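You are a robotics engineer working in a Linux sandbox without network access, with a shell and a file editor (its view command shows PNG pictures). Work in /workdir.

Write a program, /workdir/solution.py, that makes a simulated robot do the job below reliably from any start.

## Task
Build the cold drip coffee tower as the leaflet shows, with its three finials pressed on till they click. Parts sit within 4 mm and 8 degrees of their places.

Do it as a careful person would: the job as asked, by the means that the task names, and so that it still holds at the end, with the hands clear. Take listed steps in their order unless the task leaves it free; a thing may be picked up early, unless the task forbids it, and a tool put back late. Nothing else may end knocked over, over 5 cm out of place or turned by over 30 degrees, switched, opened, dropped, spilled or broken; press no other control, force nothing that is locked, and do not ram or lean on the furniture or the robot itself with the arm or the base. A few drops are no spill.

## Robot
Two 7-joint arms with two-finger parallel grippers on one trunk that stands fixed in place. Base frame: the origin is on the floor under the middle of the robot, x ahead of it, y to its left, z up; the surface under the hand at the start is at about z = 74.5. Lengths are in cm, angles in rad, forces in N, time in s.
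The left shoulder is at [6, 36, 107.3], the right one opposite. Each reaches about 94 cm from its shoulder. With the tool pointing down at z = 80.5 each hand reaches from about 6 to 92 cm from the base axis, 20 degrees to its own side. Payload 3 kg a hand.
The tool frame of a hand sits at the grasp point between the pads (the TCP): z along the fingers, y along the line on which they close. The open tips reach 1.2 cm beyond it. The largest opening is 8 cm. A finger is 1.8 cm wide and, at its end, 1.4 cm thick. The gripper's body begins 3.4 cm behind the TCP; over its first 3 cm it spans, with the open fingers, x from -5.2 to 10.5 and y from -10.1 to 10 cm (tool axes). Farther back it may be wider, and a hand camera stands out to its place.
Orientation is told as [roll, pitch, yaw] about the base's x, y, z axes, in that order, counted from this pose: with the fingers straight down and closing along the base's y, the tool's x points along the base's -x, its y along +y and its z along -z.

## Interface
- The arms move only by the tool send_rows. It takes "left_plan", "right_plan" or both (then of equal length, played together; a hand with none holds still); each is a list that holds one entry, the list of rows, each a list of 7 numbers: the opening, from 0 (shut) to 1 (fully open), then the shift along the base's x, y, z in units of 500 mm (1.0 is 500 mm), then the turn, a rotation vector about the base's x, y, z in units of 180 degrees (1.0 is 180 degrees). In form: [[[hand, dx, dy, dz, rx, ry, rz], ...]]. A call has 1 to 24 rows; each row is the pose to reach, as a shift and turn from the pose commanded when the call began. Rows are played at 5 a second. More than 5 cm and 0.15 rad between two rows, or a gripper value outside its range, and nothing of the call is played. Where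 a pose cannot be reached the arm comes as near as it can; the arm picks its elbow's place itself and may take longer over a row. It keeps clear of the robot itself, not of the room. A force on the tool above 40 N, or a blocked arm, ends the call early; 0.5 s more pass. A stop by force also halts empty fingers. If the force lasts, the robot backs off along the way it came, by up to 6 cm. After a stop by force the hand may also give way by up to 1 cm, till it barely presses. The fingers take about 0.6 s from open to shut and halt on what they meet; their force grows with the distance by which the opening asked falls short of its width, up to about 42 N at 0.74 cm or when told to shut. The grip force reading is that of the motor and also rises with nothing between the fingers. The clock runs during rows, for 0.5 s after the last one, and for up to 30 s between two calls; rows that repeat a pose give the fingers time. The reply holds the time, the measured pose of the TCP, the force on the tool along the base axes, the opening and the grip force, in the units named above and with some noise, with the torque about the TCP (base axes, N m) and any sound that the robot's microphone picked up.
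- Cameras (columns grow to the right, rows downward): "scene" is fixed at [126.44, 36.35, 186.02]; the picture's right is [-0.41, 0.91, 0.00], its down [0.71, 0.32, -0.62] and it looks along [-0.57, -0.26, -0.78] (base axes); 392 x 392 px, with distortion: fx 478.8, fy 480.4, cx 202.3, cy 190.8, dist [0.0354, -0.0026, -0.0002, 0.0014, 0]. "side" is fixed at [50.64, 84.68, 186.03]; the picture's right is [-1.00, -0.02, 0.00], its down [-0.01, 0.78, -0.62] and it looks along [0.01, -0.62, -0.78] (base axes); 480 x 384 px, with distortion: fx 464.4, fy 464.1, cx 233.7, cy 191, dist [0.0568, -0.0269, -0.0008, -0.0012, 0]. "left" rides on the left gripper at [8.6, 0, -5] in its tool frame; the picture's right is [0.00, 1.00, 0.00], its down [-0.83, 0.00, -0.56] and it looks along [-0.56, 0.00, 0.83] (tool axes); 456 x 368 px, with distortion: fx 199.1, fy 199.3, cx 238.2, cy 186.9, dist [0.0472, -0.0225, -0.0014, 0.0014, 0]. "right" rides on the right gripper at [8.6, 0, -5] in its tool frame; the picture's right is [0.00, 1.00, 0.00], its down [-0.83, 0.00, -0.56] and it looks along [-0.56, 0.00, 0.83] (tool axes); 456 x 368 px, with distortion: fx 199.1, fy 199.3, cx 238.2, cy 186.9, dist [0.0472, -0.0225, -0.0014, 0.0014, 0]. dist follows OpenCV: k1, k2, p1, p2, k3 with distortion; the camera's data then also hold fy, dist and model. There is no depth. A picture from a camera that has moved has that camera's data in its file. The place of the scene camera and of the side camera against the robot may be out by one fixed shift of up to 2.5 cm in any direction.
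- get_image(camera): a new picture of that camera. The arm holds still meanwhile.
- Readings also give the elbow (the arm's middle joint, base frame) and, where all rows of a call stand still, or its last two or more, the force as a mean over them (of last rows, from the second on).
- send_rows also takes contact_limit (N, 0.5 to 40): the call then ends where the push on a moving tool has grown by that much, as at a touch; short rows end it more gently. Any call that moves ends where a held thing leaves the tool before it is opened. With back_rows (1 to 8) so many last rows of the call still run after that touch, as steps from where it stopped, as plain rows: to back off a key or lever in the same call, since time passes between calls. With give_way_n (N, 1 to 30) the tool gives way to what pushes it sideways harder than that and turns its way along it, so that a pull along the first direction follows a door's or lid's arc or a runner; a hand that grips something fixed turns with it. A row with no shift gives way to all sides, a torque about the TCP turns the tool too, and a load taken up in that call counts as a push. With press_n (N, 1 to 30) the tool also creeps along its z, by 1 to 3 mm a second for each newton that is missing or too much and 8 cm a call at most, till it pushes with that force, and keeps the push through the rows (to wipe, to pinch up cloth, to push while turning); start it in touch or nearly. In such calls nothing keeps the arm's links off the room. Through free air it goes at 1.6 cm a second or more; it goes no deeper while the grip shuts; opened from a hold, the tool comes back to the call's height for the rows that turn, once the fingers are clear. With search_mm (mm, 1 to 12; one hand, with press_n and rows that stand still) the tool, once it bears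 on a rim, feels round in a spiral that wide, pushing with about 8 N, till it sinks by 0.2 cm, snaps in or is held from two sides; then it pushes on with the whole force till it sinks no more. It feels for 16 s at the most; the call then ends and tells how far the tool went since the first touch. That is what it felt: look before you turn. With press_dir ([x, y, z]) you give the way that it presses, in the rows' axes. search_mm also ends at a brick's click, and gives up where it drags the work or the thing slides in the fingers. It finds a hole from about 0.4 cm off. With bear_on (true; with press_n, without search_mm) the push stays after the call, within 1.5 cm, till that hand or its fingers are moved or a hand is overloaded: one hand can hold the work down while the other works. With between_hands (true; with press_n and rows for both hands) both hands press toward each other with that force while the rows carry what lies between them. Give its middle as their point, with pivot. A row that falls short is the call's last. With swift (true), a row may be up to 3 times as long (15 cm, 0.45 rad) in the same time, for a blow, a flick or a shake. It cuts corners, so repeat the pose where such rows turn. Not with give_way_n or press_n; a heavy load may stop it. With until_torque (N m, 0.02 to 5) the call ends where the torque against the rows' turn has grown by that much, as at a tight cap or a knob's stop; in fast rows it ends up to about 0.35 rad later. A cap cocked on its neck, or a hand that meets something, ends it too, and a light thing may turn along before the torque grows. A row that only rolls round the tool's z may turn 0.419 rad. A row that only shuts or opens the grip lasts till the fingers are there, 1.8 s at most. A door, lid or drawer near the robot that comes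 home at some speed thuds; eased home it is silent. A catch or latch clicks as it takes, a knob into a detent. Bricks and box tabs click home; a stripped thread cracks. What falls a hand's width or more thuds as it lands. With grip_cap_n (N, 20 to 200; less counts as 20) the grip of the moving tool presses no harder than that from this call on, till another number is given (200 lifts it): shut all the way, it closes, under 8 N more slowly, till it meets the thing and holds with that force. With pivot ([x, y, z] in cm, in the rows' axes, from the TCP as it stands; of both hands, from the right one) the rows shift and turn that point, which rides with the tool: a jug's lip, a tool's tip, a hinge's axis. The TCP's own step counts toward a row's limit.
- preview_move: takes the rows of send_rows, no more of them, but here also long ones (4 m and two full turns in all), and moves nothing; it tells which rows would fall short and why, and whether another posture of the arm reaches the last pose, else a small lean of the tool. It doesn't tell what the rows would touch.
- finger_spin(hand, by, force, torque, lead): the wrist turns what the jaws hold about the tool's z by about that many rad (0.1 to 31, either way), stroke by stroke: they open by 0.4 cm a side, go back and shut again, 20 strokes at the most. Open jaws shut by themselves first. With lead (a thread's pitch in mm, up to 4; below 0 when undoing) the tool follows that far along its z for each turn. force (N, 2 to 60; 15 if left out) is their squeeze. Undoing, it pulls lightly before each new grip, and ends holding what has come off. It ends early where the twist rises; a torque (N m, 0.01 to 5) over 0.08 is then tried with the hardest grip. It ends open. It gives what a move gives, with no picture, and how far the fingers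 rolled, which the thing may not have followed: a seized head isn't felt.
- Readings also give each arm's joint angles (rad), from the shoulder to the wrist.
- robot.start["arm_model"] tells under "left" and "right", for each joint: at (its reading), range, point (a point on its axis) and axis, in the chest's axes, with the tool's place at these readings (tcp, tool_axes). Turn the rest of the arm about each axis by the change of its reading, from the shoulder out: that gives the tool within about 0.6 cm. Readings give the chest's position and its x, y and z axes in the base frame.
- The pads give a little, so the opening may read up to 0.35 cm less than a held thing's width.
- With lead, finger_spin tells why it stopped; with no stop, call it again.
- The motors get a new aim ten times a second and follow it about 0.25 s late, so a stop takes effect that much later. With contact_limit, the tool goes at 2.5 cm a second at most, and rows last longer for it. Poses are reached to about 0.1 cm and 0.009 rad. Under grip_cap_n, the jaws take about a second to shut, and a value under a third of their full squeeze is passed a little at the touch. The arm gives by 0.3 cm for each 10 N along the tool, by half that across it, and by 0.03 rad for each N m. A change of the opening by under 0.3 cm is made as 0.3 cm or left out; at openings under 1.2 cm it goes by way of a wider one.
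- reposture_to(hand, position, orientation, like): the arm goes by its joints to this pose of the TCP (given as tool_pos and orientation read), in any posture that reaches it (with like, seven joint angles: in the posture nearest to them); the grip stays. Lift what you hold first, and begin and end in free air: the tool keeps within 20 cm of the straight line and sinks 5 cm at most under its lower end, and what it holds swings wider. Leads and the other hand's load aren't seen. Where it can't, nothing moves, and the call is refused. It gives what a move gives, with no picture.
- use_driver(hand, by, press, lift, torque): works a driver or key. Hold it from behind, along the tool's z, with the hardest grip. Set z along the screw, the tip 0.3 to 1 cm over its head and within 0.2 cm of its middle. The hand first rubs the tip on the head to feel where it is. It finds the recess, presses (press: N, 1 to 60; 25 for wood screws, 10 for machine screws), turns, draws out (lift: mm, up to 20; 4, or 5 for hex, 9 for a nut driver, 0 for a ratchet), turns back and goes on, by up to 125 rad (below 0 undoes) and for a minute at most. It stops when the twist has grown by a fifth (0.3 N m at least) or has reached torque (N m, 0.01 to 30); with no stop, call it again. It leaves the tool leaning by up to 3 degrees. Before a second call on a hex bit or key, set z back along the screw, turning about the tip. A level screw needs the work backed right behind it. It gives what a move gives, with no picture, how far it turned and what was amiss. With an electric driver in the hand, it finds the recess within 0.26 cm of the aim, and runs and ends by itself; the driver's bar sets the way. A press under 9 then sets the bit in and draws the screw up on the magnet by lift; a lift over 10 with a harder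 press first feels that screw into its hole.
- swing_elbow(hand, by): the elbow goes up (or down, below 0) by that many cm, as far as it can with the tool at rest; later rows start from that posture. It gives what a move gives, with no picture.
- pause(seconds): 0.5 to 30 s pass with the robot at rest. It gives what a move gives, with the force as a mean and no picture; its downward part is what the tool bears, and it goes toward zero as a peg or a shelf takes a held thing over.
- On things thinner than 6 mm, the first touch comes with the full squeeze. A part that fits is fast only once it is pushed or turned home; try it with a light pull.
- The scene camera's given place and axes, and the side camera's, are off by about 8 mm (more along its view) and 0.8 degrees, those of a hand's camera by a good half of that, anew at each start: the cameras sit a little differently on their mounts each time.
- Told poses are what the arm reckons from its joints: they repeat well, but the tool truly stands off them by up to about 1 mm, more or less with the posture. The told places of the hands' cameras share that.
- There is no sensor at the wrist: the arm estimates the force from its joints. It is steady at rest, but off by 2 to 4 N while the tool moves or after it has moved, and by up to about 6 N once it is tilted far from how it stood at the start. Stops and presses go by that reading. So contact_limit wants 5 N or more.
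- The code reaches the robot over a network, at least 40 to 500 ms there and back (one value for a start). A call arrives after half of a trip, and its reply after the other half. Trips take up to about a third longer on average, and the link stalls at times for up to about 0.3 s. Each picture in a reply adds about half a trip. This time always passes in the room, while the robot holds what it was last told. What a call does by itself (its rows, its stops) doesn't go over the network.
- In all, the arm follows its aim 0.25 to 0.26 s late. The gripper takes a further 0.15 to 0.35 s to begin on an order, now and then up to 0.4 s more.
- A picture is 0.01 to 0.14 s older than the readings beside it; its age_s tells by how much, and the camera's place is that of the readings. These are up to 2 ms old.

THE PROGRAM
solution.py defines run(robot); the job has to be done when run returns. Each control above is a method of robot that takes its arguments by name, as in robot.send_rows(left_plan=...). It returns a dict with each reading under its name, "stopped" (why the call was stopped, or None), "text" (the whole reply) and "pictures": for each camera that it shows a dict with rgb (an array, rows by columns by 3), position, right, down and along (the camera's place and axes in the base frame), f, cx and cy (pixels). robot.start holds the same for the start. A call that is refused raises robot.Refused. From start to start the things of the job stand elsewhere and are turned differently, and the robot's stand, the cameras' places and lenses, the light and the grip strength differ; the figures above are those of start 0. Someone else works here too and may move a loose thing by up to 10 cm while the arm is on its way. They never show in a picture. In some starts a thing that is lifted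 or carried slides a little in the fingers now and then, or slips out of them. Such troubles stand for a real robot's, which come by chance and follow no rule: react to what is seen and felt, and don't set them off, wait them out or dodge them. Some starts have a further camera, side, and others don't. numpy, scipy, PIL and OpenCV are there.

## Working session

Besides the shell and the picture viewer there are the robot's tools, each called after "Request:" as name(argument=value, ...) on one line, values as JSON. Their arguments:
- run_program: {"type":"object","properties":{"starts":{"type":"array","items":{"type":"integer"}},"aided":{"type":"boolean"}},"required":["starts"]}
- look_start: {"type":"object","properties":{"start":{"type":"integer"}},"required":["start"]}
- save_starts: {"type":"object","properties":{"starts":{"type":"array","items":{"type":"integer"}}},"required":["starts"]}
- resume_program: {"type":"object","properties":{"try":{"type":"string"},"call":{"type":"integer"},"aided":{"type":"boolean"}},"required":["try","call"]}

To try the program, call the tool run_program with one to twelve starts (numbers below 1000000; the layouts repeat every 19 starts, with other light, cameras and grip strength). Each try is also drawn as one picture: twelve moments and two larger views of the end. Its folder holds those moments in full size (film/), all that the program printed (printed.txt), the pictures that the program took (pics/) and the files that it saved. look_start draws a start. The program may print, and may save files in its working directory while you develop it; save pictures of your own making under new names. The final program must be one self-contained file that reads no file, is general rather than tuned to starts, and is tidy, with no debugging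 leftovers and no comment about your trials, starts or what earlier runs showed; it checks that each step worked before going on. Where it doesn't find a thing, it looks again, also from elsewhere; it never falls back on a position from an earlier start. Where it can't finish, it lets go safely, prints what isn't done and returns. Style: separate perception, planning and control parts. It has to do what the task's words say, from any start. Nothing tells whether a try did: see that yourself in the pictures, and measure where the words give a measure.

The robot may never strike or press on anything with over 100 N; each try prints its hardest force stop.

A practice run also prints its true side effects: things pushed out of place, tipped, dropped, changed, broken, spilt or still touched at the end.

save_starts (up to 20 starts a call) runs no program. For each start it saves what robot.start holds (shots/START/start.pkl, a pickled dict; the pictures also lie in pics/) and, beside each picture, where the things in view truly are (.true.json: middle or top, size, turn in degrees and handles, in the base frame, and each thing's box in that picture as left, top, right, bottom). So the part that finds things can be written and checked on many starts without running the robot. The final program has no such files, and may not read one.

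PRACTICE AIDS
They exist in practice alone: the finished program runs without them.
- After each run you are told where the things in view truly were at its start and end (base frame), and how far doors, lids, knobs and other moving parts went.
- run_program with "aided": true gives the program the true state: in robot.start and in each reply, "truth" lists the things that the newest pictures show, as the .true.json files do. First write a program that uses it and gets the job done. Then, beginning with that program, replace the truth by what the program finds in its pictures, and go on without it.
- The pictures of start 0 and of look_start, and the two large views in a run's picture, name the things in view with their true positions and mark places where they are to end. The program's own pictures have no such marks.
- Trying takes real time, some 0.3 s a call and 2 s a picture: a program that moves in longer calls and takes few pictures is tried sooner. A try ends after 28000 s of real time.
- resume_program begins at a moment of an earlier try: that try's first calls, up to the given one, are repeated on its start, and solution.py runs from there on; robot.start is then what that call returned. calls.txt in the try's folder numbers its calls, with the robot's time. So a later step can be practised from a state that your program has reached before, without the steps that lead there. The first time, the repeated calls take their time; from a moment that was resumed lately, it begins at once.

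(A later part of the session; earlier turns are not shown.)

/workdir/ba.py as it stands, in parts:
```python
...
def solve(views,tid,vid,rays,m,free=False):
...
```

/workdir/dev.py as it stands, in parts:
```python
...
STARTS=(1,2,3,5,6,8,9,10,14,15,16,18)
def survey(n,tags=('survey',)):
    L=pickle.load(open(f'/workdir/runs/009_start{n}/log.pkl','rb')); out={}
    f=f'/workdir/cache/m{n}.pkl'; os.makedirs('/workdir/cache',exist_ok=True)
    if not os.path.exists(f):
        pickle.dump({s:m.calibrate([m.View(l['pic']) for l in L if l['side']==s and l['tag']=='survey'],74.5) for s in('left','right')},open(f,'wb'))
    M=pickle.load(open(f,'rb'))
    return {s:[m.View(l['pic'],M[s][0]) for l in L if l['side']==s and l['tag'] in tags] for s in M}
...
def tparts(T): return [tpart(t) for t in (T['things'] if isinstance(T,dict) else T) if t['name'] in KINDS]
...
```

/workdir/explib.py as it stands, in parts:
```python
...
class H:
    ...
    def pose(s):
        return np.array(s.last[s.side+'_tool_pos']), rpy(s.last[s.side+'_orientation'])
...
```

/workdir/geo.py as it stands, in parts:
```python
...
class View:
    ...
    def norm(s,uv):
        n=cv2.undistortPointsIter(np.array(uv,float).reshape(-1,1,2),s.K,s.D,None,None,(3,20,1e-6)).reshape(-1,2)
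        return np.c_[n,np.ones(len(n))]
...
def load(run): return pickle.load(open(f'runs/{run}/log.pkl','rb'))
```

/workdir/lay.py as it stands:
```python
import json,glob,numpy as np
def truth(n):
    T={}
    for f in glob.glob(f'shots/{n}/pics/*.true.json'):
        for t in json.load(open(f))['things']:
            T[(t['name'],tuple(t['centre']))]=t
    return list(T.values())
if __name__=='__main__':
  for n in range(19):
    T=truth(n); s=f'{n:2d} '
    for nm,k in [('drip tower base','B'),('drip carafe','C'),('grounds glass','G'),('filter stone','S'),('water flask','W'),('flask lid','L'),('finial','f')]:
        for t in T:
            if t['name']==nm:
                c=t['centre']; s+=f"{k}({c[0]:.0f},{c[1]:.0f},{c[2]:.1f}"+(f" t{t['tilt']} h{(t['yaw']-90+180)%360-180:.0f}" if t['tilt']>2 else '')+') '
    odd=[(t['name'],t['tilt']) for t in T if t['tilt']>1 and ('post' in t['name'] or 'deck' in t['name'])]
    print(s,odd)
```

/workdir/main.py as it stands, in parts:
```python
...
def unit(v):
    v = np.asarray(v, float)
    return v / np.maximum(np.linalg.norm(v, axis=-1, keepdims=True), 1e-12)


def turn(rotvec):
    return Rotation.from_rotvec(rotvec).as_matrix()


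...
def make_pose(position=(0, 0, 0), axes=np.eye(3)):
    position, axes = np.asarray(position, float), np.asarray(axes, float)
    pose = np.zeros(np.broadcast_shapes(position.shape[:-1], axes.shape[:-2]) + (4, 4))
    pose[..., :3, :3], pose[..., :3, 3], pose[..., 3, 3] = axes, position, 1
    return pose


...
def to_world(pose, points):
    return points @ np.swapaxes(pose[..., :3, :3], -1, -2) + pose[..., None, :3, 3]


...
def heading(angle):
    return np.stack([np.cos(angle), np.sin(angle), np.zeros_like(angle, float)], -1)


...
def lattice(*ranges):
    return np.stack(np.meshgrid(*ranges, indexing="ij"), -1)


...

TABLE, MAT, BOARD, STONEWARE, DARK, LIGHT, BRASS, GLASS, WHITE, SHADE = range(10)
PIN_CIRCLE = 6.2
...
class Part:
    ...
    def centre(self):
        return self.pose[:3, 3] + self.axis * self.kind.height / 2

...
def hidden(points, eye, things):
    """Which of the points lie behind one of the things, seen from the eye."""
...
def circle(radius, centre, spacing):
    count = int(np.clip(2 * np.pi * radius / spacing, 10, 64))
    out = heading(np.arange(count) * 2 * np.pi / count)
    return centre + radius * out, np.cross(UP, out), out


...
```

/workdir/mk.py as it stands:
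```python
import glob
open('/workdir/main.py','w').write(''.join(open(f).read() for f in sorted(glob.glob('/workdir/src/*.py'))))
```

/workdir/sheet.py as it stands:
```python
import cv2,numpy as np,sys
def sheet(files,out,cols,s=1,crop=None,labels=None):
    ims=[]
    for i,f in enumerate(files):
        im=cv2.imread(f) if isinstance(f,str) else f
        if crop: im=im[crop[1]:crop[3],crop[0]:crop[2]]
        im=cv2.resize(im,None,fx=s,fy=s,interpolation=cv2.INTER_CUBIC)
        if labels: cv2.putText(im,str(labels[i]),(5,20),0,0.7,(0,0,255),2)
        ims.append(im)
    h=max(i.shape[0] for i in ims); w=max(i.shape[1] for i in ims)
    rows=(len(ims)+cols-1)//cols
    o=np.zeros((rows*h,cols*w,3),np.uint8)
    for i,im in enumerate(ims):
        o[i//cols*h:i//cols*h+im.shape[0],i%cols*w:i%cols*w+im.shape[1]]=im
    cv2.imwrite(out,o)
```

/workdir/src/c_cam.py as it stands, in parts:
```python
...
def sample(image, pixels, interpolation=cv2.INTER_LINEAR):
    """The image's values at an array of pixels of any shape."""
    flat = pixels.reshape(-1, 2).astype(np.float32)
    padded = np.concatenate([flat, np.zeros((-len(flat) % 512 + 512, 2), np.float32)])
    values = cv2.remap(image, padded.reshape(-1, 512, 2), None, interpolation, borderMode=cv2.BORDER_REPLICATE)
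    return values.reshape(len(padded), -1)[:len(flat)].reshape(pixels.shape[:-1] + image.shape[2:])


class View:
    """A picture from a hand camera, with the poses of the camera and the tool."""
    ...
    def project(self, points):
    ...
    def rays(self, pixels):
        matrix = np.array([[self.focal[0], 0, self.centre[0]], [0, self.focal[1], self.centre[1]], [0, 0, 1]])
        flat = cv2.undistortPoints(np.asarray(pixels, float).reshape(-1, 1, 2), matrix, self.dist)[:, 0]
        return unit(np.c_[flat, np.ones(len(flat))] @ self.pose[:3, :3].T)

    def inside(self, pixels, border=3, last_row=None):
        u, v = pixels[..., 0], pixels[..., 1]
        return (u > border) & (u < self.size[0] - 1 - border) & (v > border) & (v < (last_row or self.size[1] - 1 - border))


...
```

View /workdir/v/a.png

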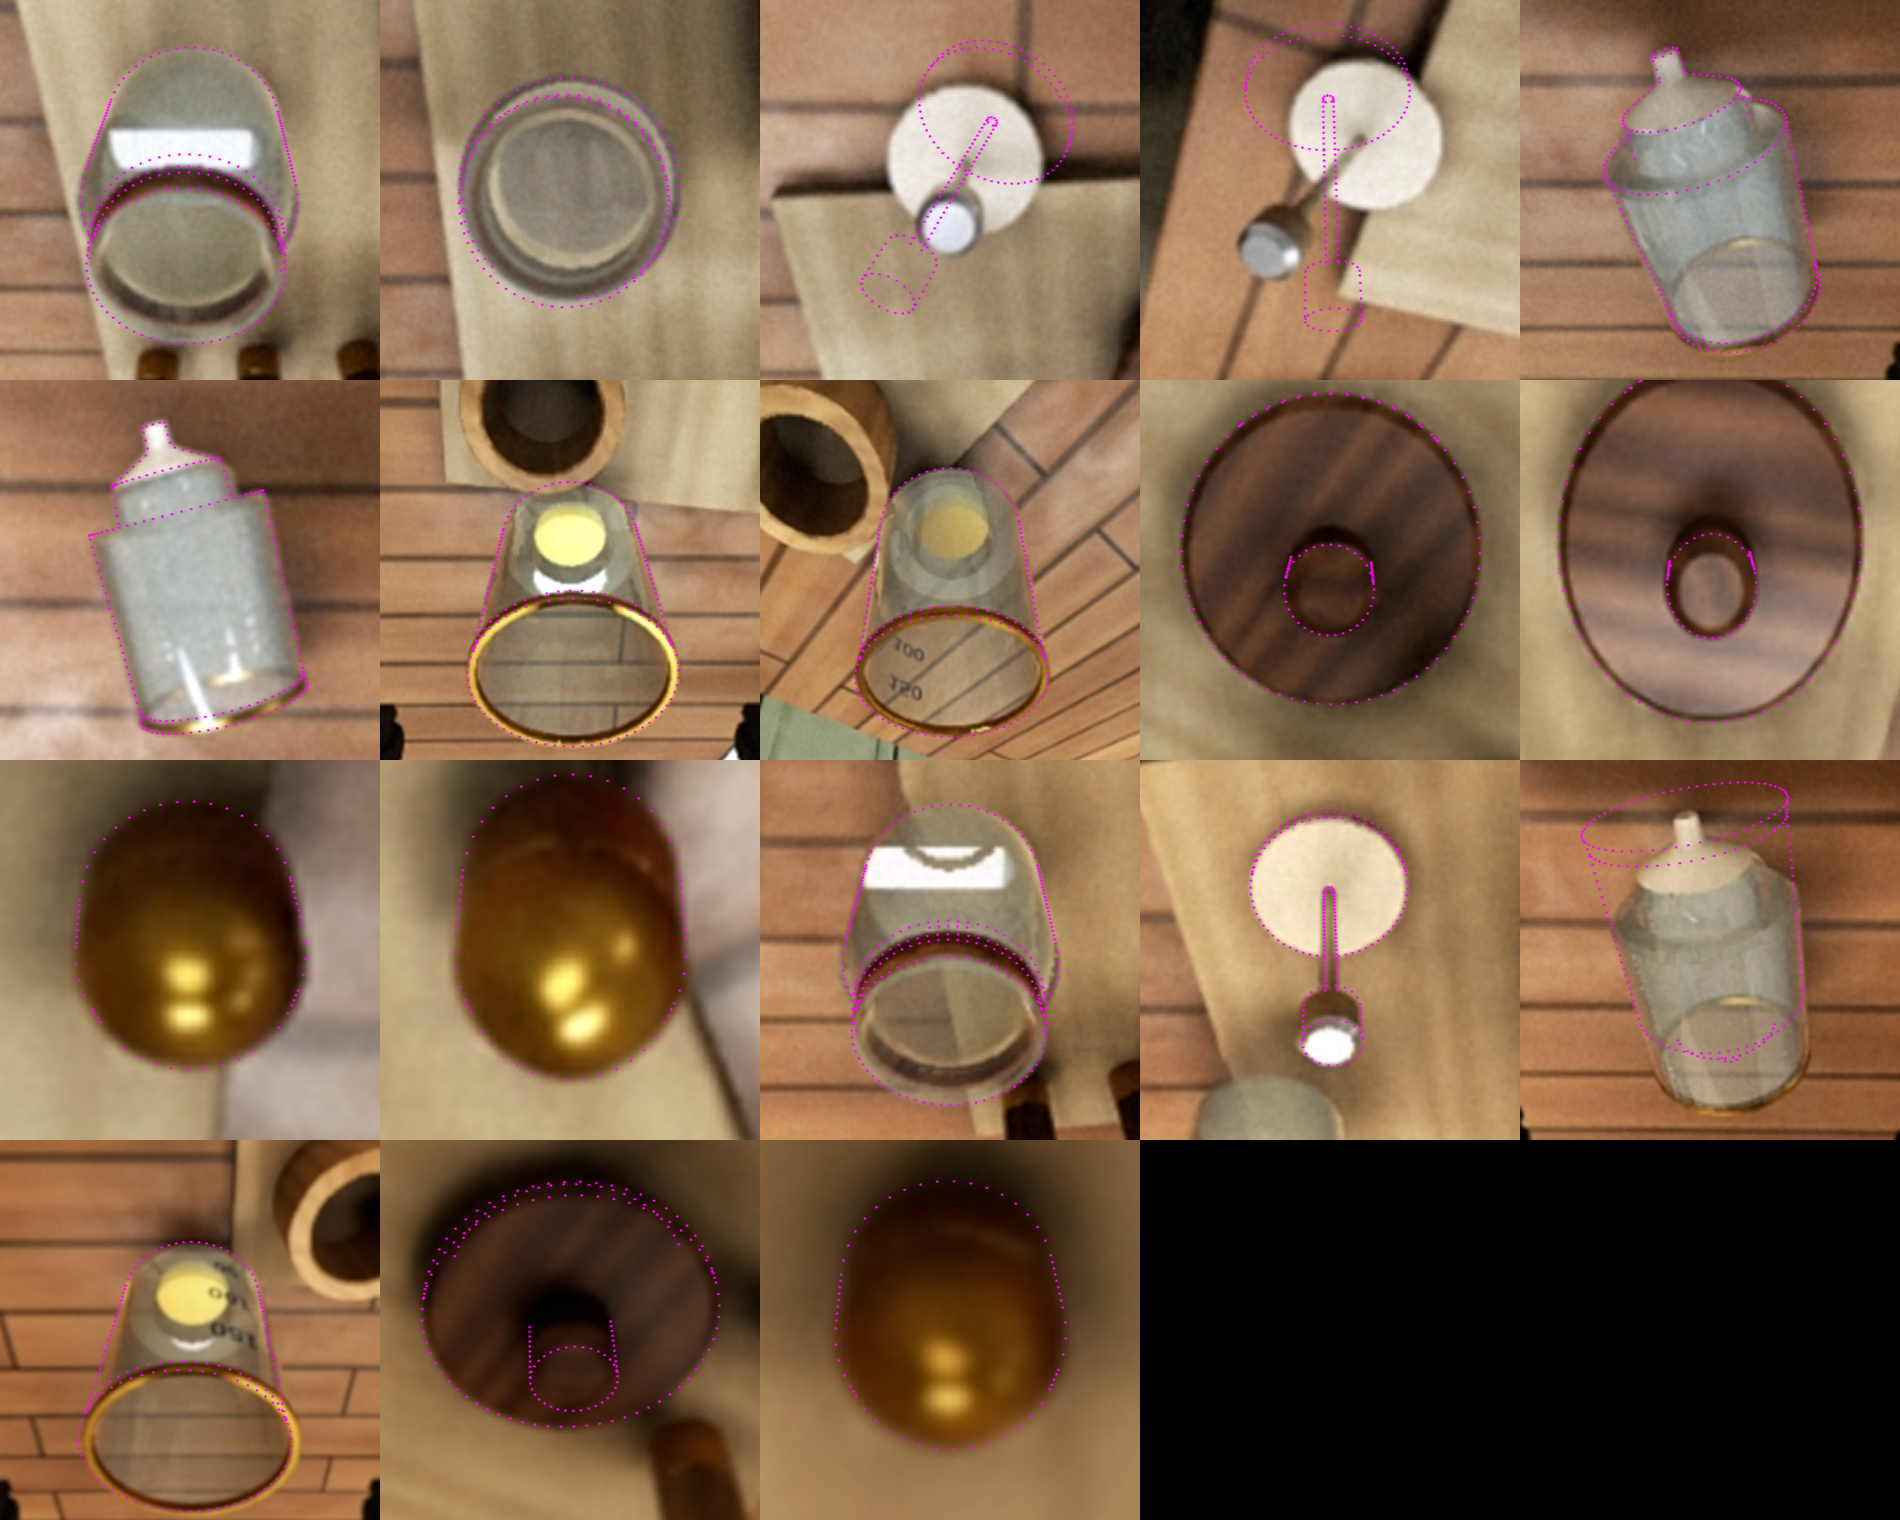

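```bash
cd /workdir && cat > t8.py <<'E'
from dev import *
import collections
def feats(rgb):
    l=np.log(rgb.astype('f')+10); return np.stack([l.mean(-1),l[...,0]-l[...,1],l[...,1]-l[...,2]],-1)
def tableref(v):
    f=feats(v.rgb[:238:3,::3]).reshape(-1,3); ref=np.array([np.nan,0.35,0.37])
    near=(abs(f[:,1]-.35)<.08)&(abs(f[:,2]-.37)<.1); 
    ref=np.median(f[near],0)
    return ref,near.mean()
D=collections.defaultdict(list);refs=[]
for n in STARTS:
    S=survey(n,('survey','cal'));T=truth(n);P=tparts(T)
    for V in S.values():
      for v in V:
        ref,sh=tableref(v);refs.append([*ref,sh]);F=feats(v.rgb)-ref
        def add(name,W,things):
            uv=v.project(W);ok=v.inside(uv,3,236);W=W[ok];uv=uv[ok]
            if len(W): 
                ok=~m.hidden(W,v.eye,things); D[name].append(m.sample(F.astype('f'),uv[ok]))
        for p,t in zip(P,T):
            if 2<t['tilt']<87: continue
            k=p.kind;W=m.to_world(p.pose,k.skin);N=k.normals@p.pose[:3,:3].T;c=(m.unit(v.eye-W)*N).sum(1)
            if t['tilt']>2 and k is not m.FINIAL:
                add(k.name+' lying',m.to_world(p.pose,m.lattice([-1,0,1.],[-1,0,1.],[3.7,4.5,5.2] if k is m.GROUNDS_GLASS else [4.8,6,7]).reshape(-1,3)),[q for q in P if q is not p]);continue
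            for col in set(k.colours):
                s=(k.colours==col)&(c>0.45); s&=np.random.rand(len(s))<40/max(1,s.sum())
                if s.any(): add(f'{k.name} {col}',W[s],P)
        b=[p for p in P if p.kind is m.BASE][0].centre
        g=np.c_[np.random.uniform(22,b[0]-20,60) if b[0]>50 else np.random.uniform(55,62,60),np.random.uniform(-4,4,60)+b[1],np.full(60,74.5)]
        add('table',g,P)
        for d in [p for p in P if p.kind is m.DECK]:
            s=np.sign(d.centre[1]-b[1]); a=m.heading(np.random.uniform(-1.2,1.2,30)-s*np.pi/4)
            add('mat',d.centre*[1,1,0]+a*np.random.uniform(9,11,(30,1))+[0,0,75.5],P)
D={k:np.concatenate(v) for k,v in D.items()}
pickle.dump(D,open('cache/col.pkl','wb'));refs=np.array(refs);print(refs.mean(0),refs.std(0),refs.min(0))
keys=[k for k in sorted(D) if len(D[k])>200];ims=[]
for k in keys:
    f=D[k];print(k,len(f),np.median(f,0),f.std(0))
    h1=np.histogram2d(f[:,2],f[:,1],(100,75),[[-.6,1.0],[-.6,.6]])[0];h2=np.histogram2d(f[:,0],f[:,1],(100,75),[[-1.9,1.1],[-.6,.6]])[0]
    h=np.hstack([h1[::-1],h2[::-1]]);im=cv2.applyColorMap((255*(h/h.max())**.4).astype('u1'),cv2.COLORMAP_INFERNO);im=cv2.resize(im,None,fx=2.5,fy=2.5,interpolation=0)
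    cv2.drawMarker(im,(94,156),(0,255,0),0,12);cv2.drawMarker(im,(281,92),(0,255,0),0,12);cv2.putText(im,k,(3,15),0,.55,(255,255,255));im[:,-1]=255;im[-1]=255;ims.append(im)
sheet(ims,'v/a.png',5)
E
python t8.py
```

```text
[4.87 0.33 0.37 0.31] [0.09 0.02 0.02 0.12] [4.63 0.29 0.32 0.04]
base 3 8274 [-0.25  0.05 -0.09] [0.43 0.14 0.15]
base 6 7137 [ 0.09 -0.1   0.32] [0.58 0.21 0.33]
carafe 2 1564 [-0.22 -0.05 -0.03] [0.44 0.2  0.21]
carafe 7 4711 [ 0.05 -0.24 -0.13] [0.2  0.09 0.08]
deck 2 8132 [-0.31  0.11 -0.03] [0.39 0.12 0.12]
filter stone 7 780 [ 0.12 -0.2  -0.15] [0.32 0.1  0.14]
filter stone 8 3888 [ 0.58 -0.29 -0.26] [0.2  0.05 0.07]
finial 6 8689 [-0.68  0.11  0.66] [0.53 0.18 0.39]
flask 7 1110 [-0.06 -0.17 -0.05] [0.27 0.09 0.19]
flask lying 583 [ 0.25 -0.28 -0.24] [0.16 0.04 0.07]
grounds glass 7 606 [ 0.13 -0.22 -0.14] [0.26 0.08 0.16]
grounds glass lying 617 [ 0.32 -0.3  -0.26] [0.12 0.04 0.04]
lid 2 6392 [-0.39  0.11 -0.01] [0.47 0.13 0.14]
long post 5 9679 [-0.51  0.14  0.31] [0.32 0.08 0.17]
long post 6 4757 [-0.98  0.25  0.72] [0.47 0.17 0.35]
mat 7207 [ 0.31 -0.19 -0.07] [0.13 0.04 0.06]
short post 4 7803 [-1.44  0.33  0.3 ] [0.41 0.14 0.22]
short post 6 3908 [-0.93  0.22  0.6 ] [0.49 0.19 0.37]
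table 8226 [ 0.1  -0.08 -0.06] [0.62 0.1  0.12]
```

View /workdir/v/a.png

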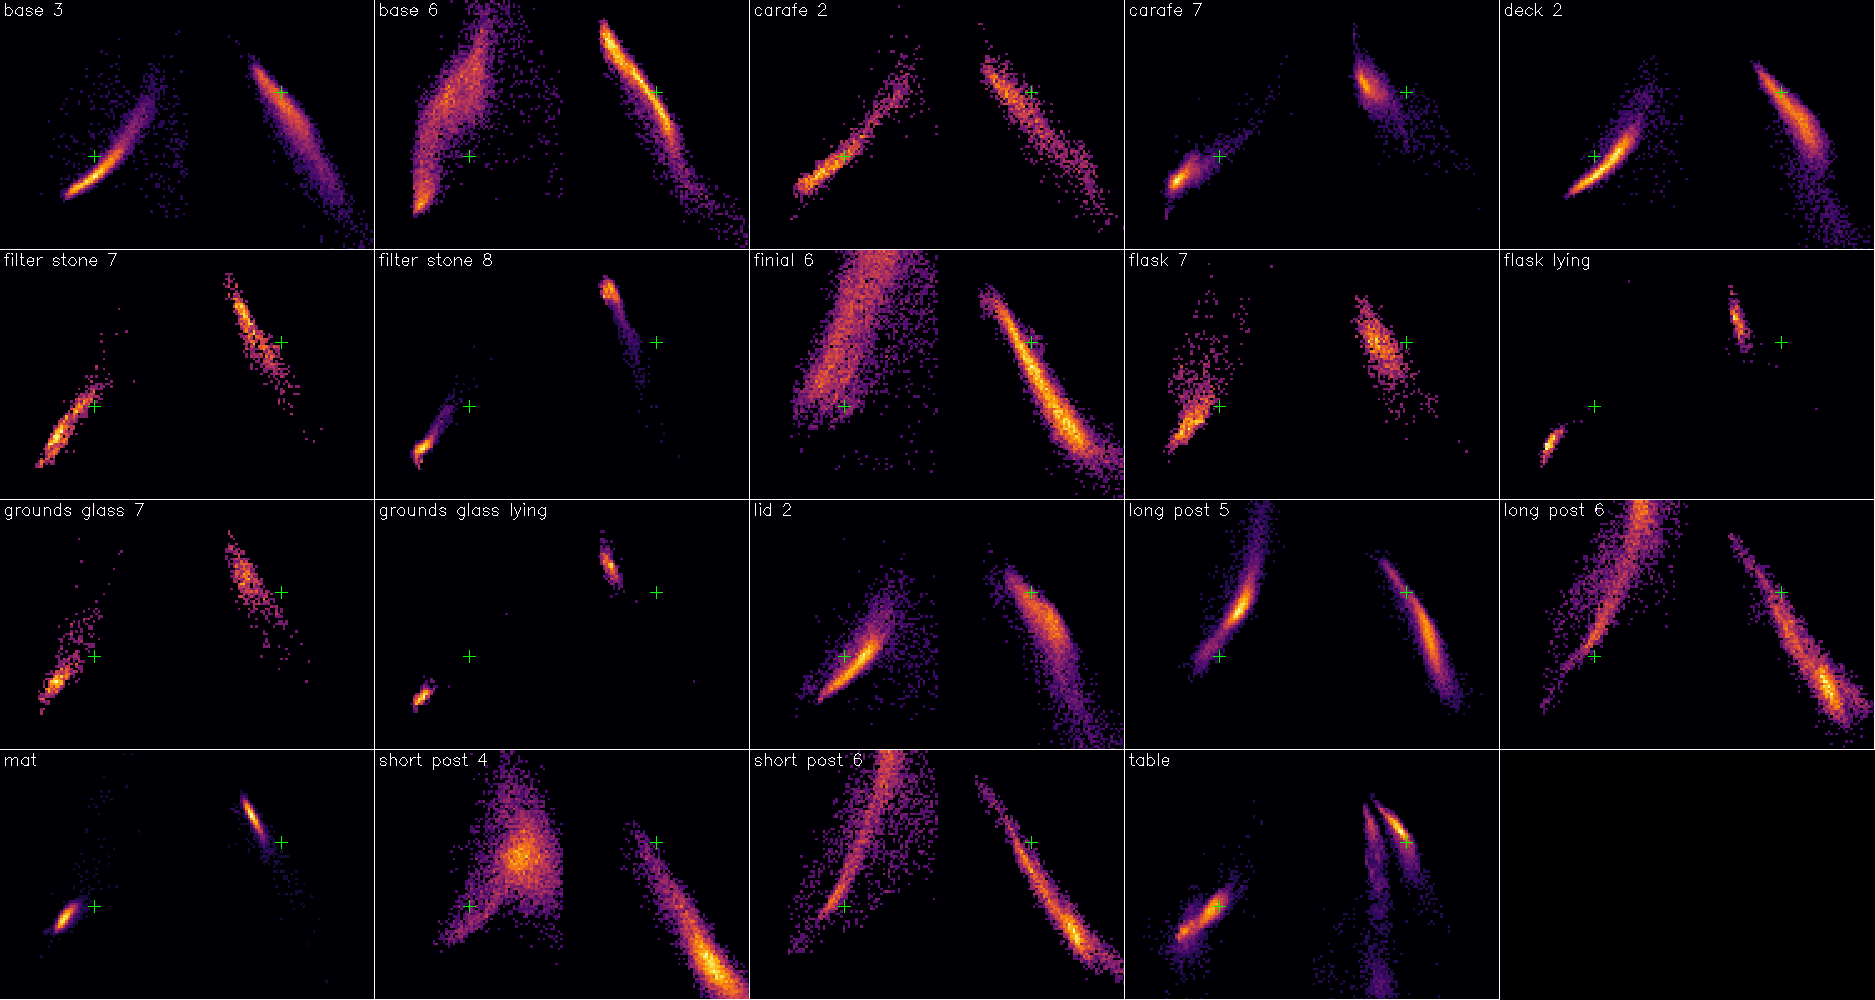

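```bash
cd /workdir && cat > t9.py <<'E'
from dev import *
def lin(rgb): return (cv2.GaussianBlur(rgb.astype('f'),(0,0),0.6)/255)**2.2
def f3(v):
    L=lin(v.rgb);r,g,b=np.moveaxis(L,-1,0)
    hue=np.arctan2(g-b,r-g);ch=np.hypot(g-b,r-g)
    near=(abs(hue-.42)<.15)&(ch/r>.4)&(r>.12);near[238:]=0
    ref=np.median(ch[near]); 
    return hue,ch/ref,g/ref,np.median(hue[near])
ims=[]
for n,s,i in((8,'left',1),(8,'right',10),(3,'left',0),(16,'right',7),(1,'left',6),(5,'right',0)):
    v=survey(n,('survey','cal'))[s][i];h,c,g,h0=f3(v);print(h0)
    cm=lambda a,lo,hi:cv2.applyColorMap(np.clip((a-lo)/(hi-lo)*255,0,255).astype('u1'),cv2.COLORMAP_TURBO)[:250]
    ims+=[v.rgb[:250,:,::-1].copy(),cm(h-h0,-.4,.9),cm(np.log(c+.01),-2.5,.7),cm(np.log((c+.01)/(g+.02)),-2.,1.2)]
sheet(ims,'v/a.png',4,1.05)
E
python t9.py
```

```text
0.4284299
0.4644539
0.42473915
0.44565204
0.4449876
0.4545529
```

View /workdir/v/a.png

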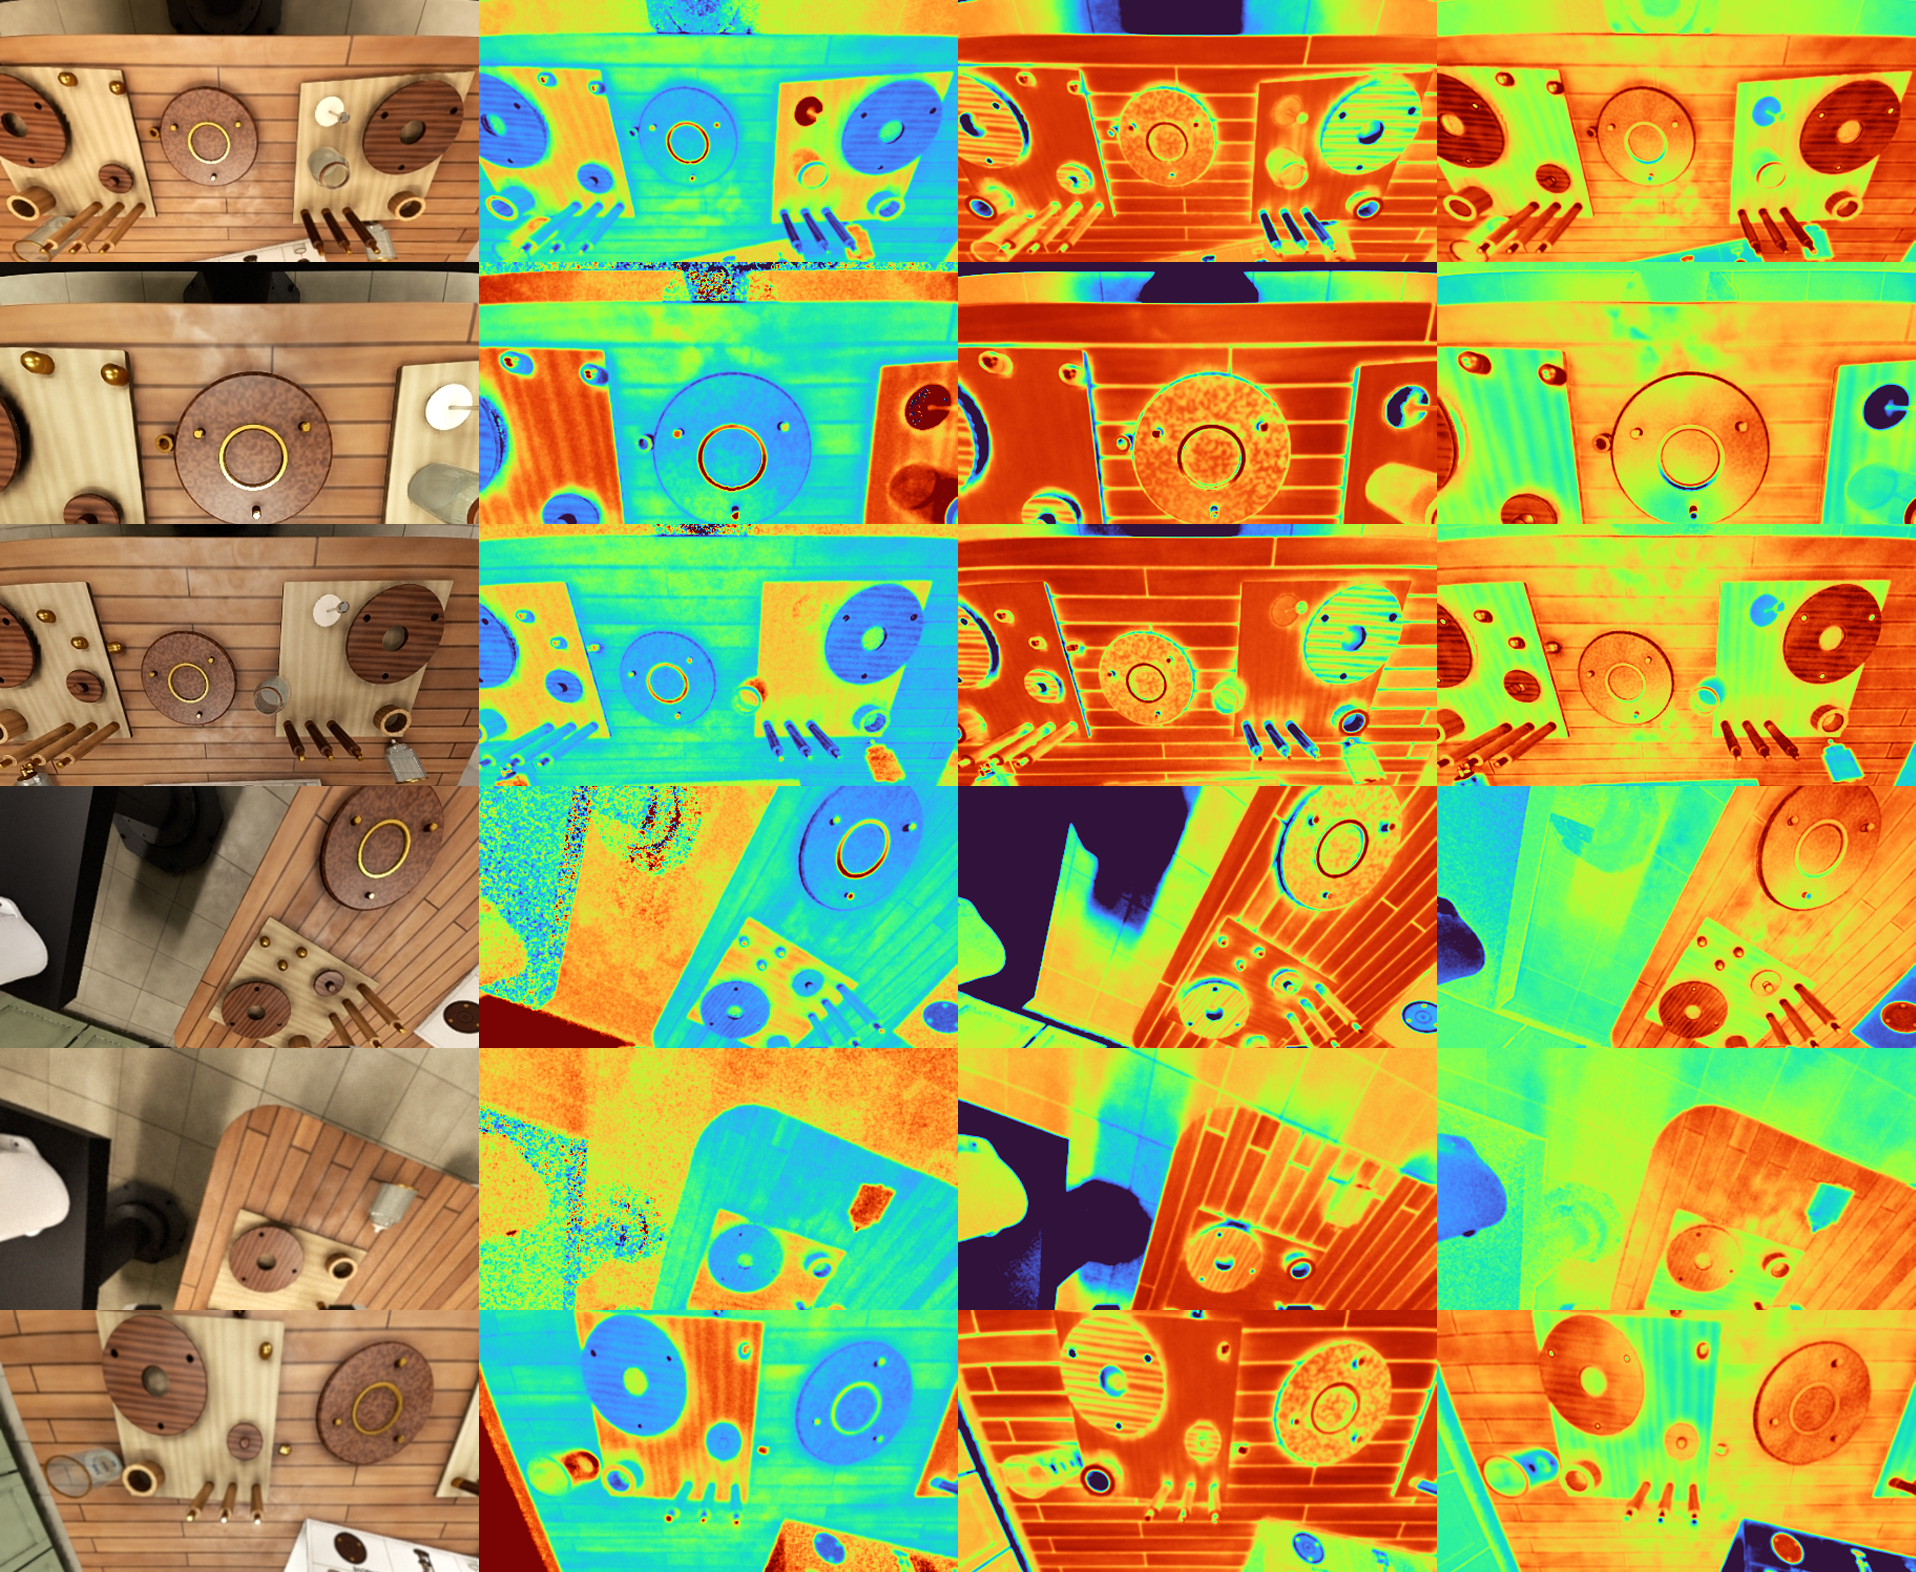

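```bash
cd /workdir && python - <<'E'
from dev import *
S=survey(9);V=S['left']+S['right']
ims=[]
for i in (3,4,5,8,12,13,14,17):
    im=cv2.resize(V[i].rgb[...,::-1],None,fx=1.08,fy=1.08)
    ims.append(im)
sheet(ims,'v/a.png',4,labels=(3,4,5,8,12,13,14,17))
import json
print([t for t in json.load(open('shots/9/pics/000_scene.true.json')).keys()])
E
```

```text
['time_s', 'things']
```

View /workdir/v/a.png

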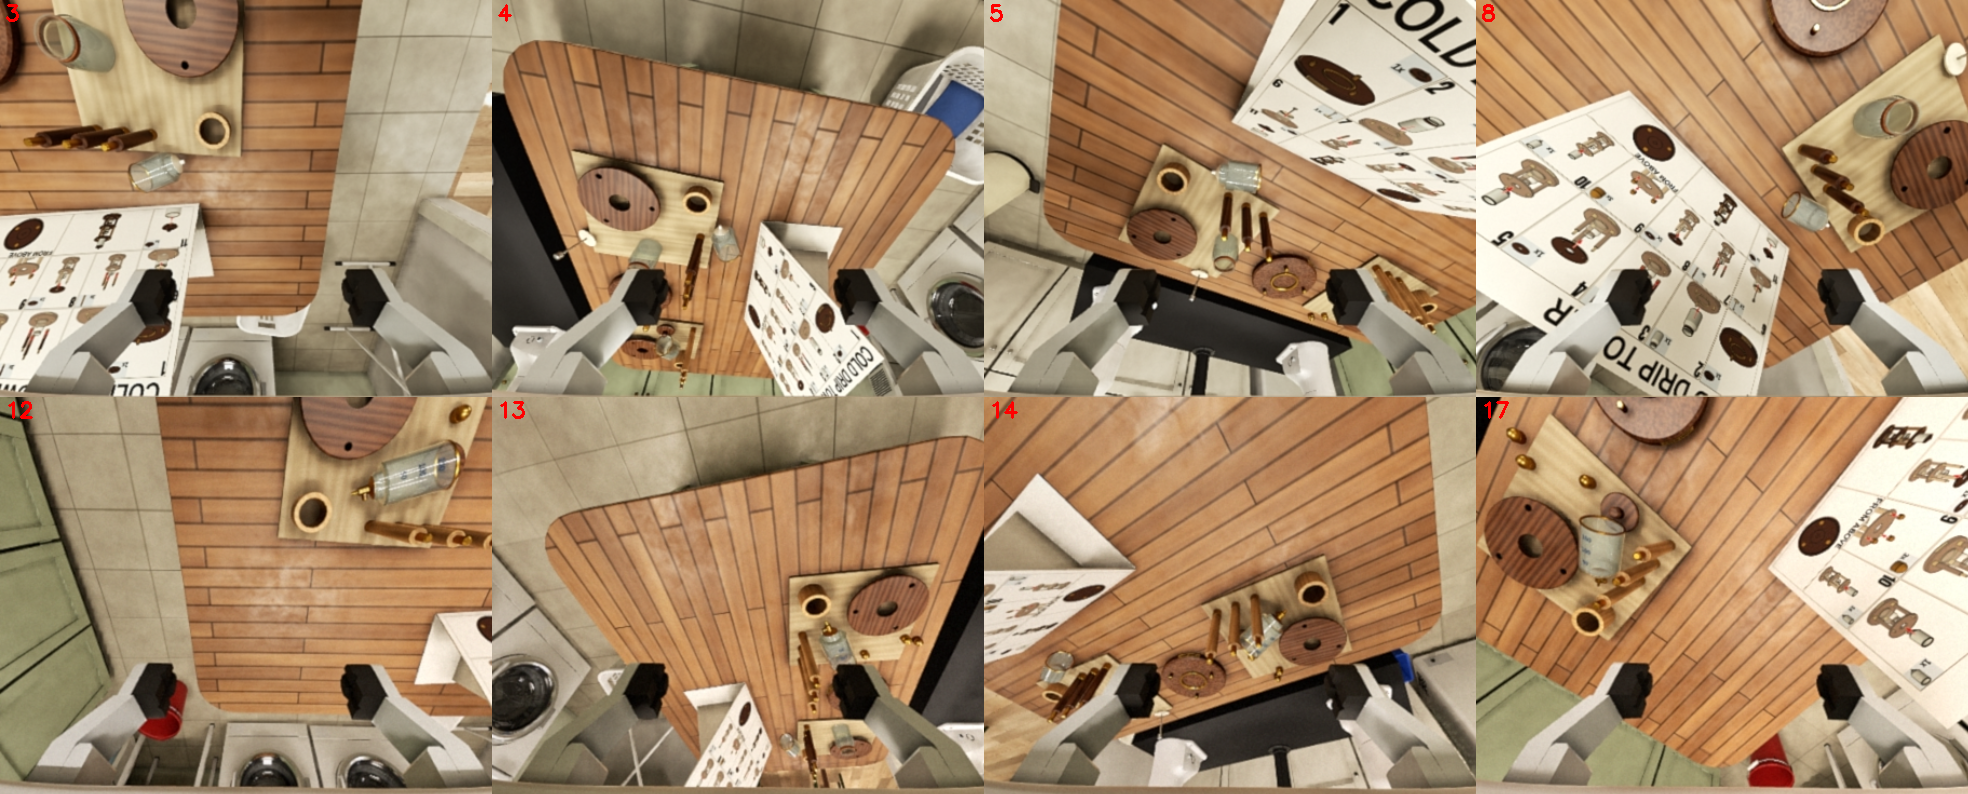

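```bash
cd /workdir && python - <<'E'
from dev import *
S=survey(9);V=S['left']+S['right']
def tri(obs):
    A=np.zeros((3,3));b=np.zeros(3)
    for i,u in obs.items():
        d=V[i].rays(np.array([u])/1.08)[0];M=np.eye(3)-np.outer(d,d);A+=M;b+=M@V[i].eye
    return np.linalg.solve(A,b)
BL=tri({3:(198,203),4:(270,221),5:(249,123),8:(313,250)});FL=tri({3:(214,276),4:(350,228)})
BR=tri({8:(152,91),12:(438,216),13:(253,286),14:(151,172),17:(293,172)});FR=tri({12:(414,287),13:(192,294),14:(53,77)})
print(BL,FL,BR,FR,np.linalg.norm(BL-BR),np.linalg.norm(BL-FL),np.linalg.norm(BR-FR))
def line(obs):
    N=[np.cross(*V[i].rays(np.array(u)/1.08)) for i,u in obs.items()];d=m.unit(np.cross(*N));return d*np.sign(d[2])
print(line({3:[(198,203),(172,390)],5:[(249,123),(334,0)]}),line({8:[(152,91),(0,155)],14:[(151,172),(0,172)]}))
d=line({3:[(198,203),(172,390)],5:[(249,123),(334,0)]})
st=pickle.load(open('shots/9/start.pkl','rb'));ims=[]
for c in('scene','side'):
    v=m.View(st['pictures'][c]);im=cv2.resize(v.rgb[...,::-1],None,fx=2,fy=2)
    for P in (BL,BR):
        for t in (0,28,30,32): 
            u=v.project((P+d*t)[None])[0]*2;cv2.circle(im,(int(u[0]),int(u[1])),3,(0,0,255),-1)
    ims.append(im)
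sheet(ims,'v/a.png',2)
E
```

```text
[68.45 33.18 75.32] [87.11 34.83 75.48] [71.45 -8.58 75.19] [90.55 -7.26 74.87] 41.86705805714565 18.732893775009327 19.152248550976772
[0.51 0.05 0.86] [0.51 0.06 0.86]
```

View /workdir/v/a.png

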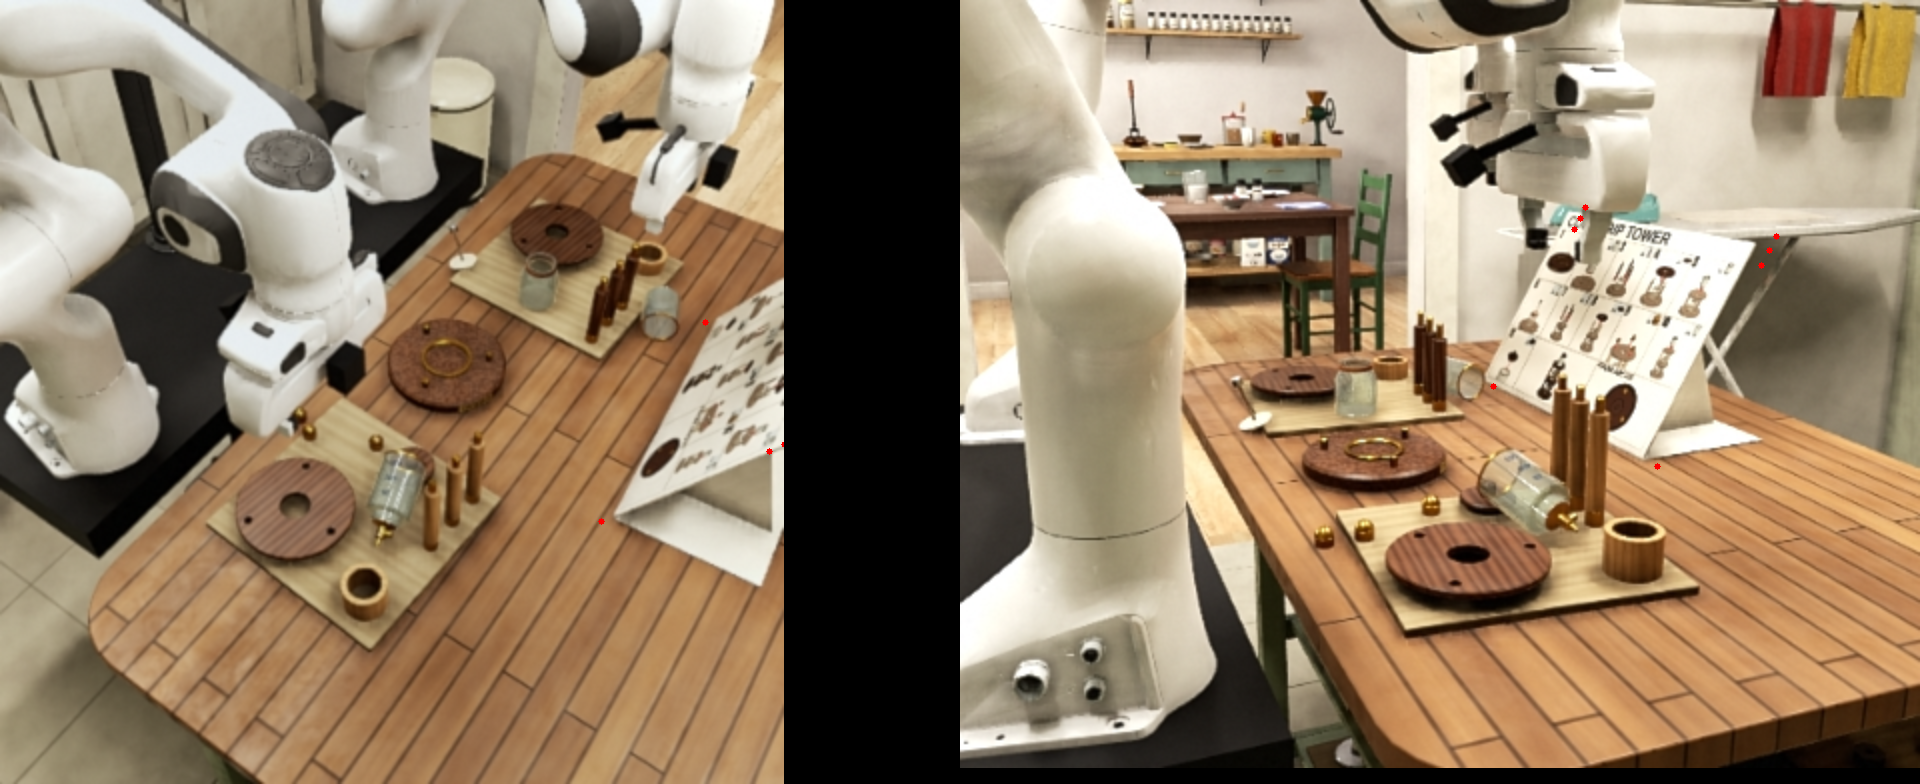

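```bash
cd /workdir
sed -i 's/TABLE, MAT, BOARD, STONEWARE, DARK, LIGHT, BRASS, GLASS, WHITE, SHADE = range(10)/TABLE, MAT, BOARD, DARK, LIGHT, BRASS, GLASS, WHITE, SHADE = range(9)/; s/STONEWARE/BOARD/g' src/b_kit.py && python mk.py
cat > t10.py <<'E'
# rough mats + leaflet for labelling
from dev import *
from scipy import ndimage,optimize
def maps(v):
    L=(cv2.GaussianBlur(v.rgb.astype('f'),(0,0),0.6)/255)**2.2;r,g,b=np.moveaxis(L,-1,0)
    hue=np.arctan2(g-b,r-g);ch=np.hypot(g-b,r-g)
    near=(abs(hue-.44)<.15)&(ch/r>.4)&(r>.12);near[238:]=0
    ref=np.median(ch[near]);h0=np.median(hue[near])
    return np.dstack([(hue>h0+.33)&(ch/g>.3)&(ch>.55*ref),(ch/(g+.01)<.3)&(g>1.2*ref)]).astype('f')
out={};ims=[]
for n in STARTS:
    S=survey(n);V=S['left']+S['right'];Mp=[maps(v) for v in V]
    def val(P,c,front=None):
        a=0;w=1e-3
        for v,mp in zip(V,Mp):
            uv=v.project(P);ok=v.inside(uv,3,236);a=a+ok*m.sample(mp,uv)[...,c];w=w+ok
        return a/w
    g=m.lattice(np.arange(10,115,.25),np.arange(-85,85,.25),[75.5])[:,:,0].astype('f')
    a=val(g,0);pa=val(g,1);P=tparts(truth(n));rects=[]
    lab,_=ndimage.label(ndimage.binary_opening(a>.4,iterations=1))
    for d in [p for p in P if p.kind is m.DECK]:
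        near=np.linalg.norm(g[...,:2]-d.centre[:2],axis=-1)
        l=np.bincount(lab[(near<11)&(lab>0)]).argmax()
        rects.append(cv2.minAreaRect(g[(lab==l)&(near<27)][:,:2]))
    I=m.lattice(np.arange(1,24,3.),np.arange(-20,20.1,4)).reshape(-1,2);I=np.c_[I[:,0]*.5,I[:,1],75.2+I[:,0]*.866]
    O=np.array([[-1.2,y,74.5] for y in np.arange(-22,22.1,2)]+[[x,y,74.5] for x in(0,2,4) for y in(-22.3,22.3)]*2)
    I=np.r_[I,[[.6,y,76] for y in np.arange(-20,20.1,2)]]
    def sc(H):
        T=m.make_pose(np.c_[H[:,:2],0*H[:,0]],m.turn(H[:,2:]*m.UP));return val(m.to_world(T,I),1).mean(1)-val(m.to_world(T,O),1).mean(1)*.7
    H=m.lattice(np.arange(60,95,3.),np.arange(-40,40,4.),np.radians(np.arange(-40,41,10))).reshape(-1,3);h=H[sc(H).argmax()]
    for s in(2,1,1,.5,.5,.25,.2): H=h+m.lattice(*[[-1,0,1]]*3).reshape(-1,3)*s*[1,1.5,.05];h=H[sc(H).argmax()]
    print(n,[(np.round(r[0],1),np.round(r[1],1),round(r[2])) for r in rects],h,sc(h[None]))
    out[n]=rects,h
    o=0;w=1e-3
    for v in V:
        uv=v.project(g);ok=(v.inside(uv,3,236)*(-m.unit(g-v.eye)[...,2])**6)[...,None];o=o+ok*m.sample(v.rgb,uv);w=w+ok
    im=(o/w)[...,::-1].astype('u1').copy()
    px=lambda p:((np.array(p)[:,::-1]-[-85,10])*4).astype(int)
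    for r in rects: cv2.polylines(im,[px(cv2.boxPoints(r))],True,(255,0,0))
    cv2.polylines(im,[px(m.to_world(m.make_pose([*h[:2],0],m.turn(m.UP*h[2])),np.array([[0,-21,0],[19,-21,0],[19,21,0],[0,21,0.]]))[:,:2])],True,(0,0,255))
    ims.append(im)
pickle.dump(out,open('cache/rough.pkl','wb'));sheet(ims,'v/a.png',3,.95,labels=STARTS)
E
python t10.py
```

```text
Traceback (most recent call last):
  File "/workdir/t10.py", line 24, in <module>
    rects.append(cv2.minAreaRect(g[(lab==l)&(near<27)][:,:2]))
                 ~~~~~~~~~~~~~~~^^^^^^^^^^^^^^^^^^^^^^^^^^^^^
cv2.error: OpenCV(4.12.0) /io/opencv/modules/imgproc/src/convhull.cpp:143: error: (-215:Assertion failed) total >= 0 && (depth == CV_32F || depth == CV_32S) in function 'convexHull'
```

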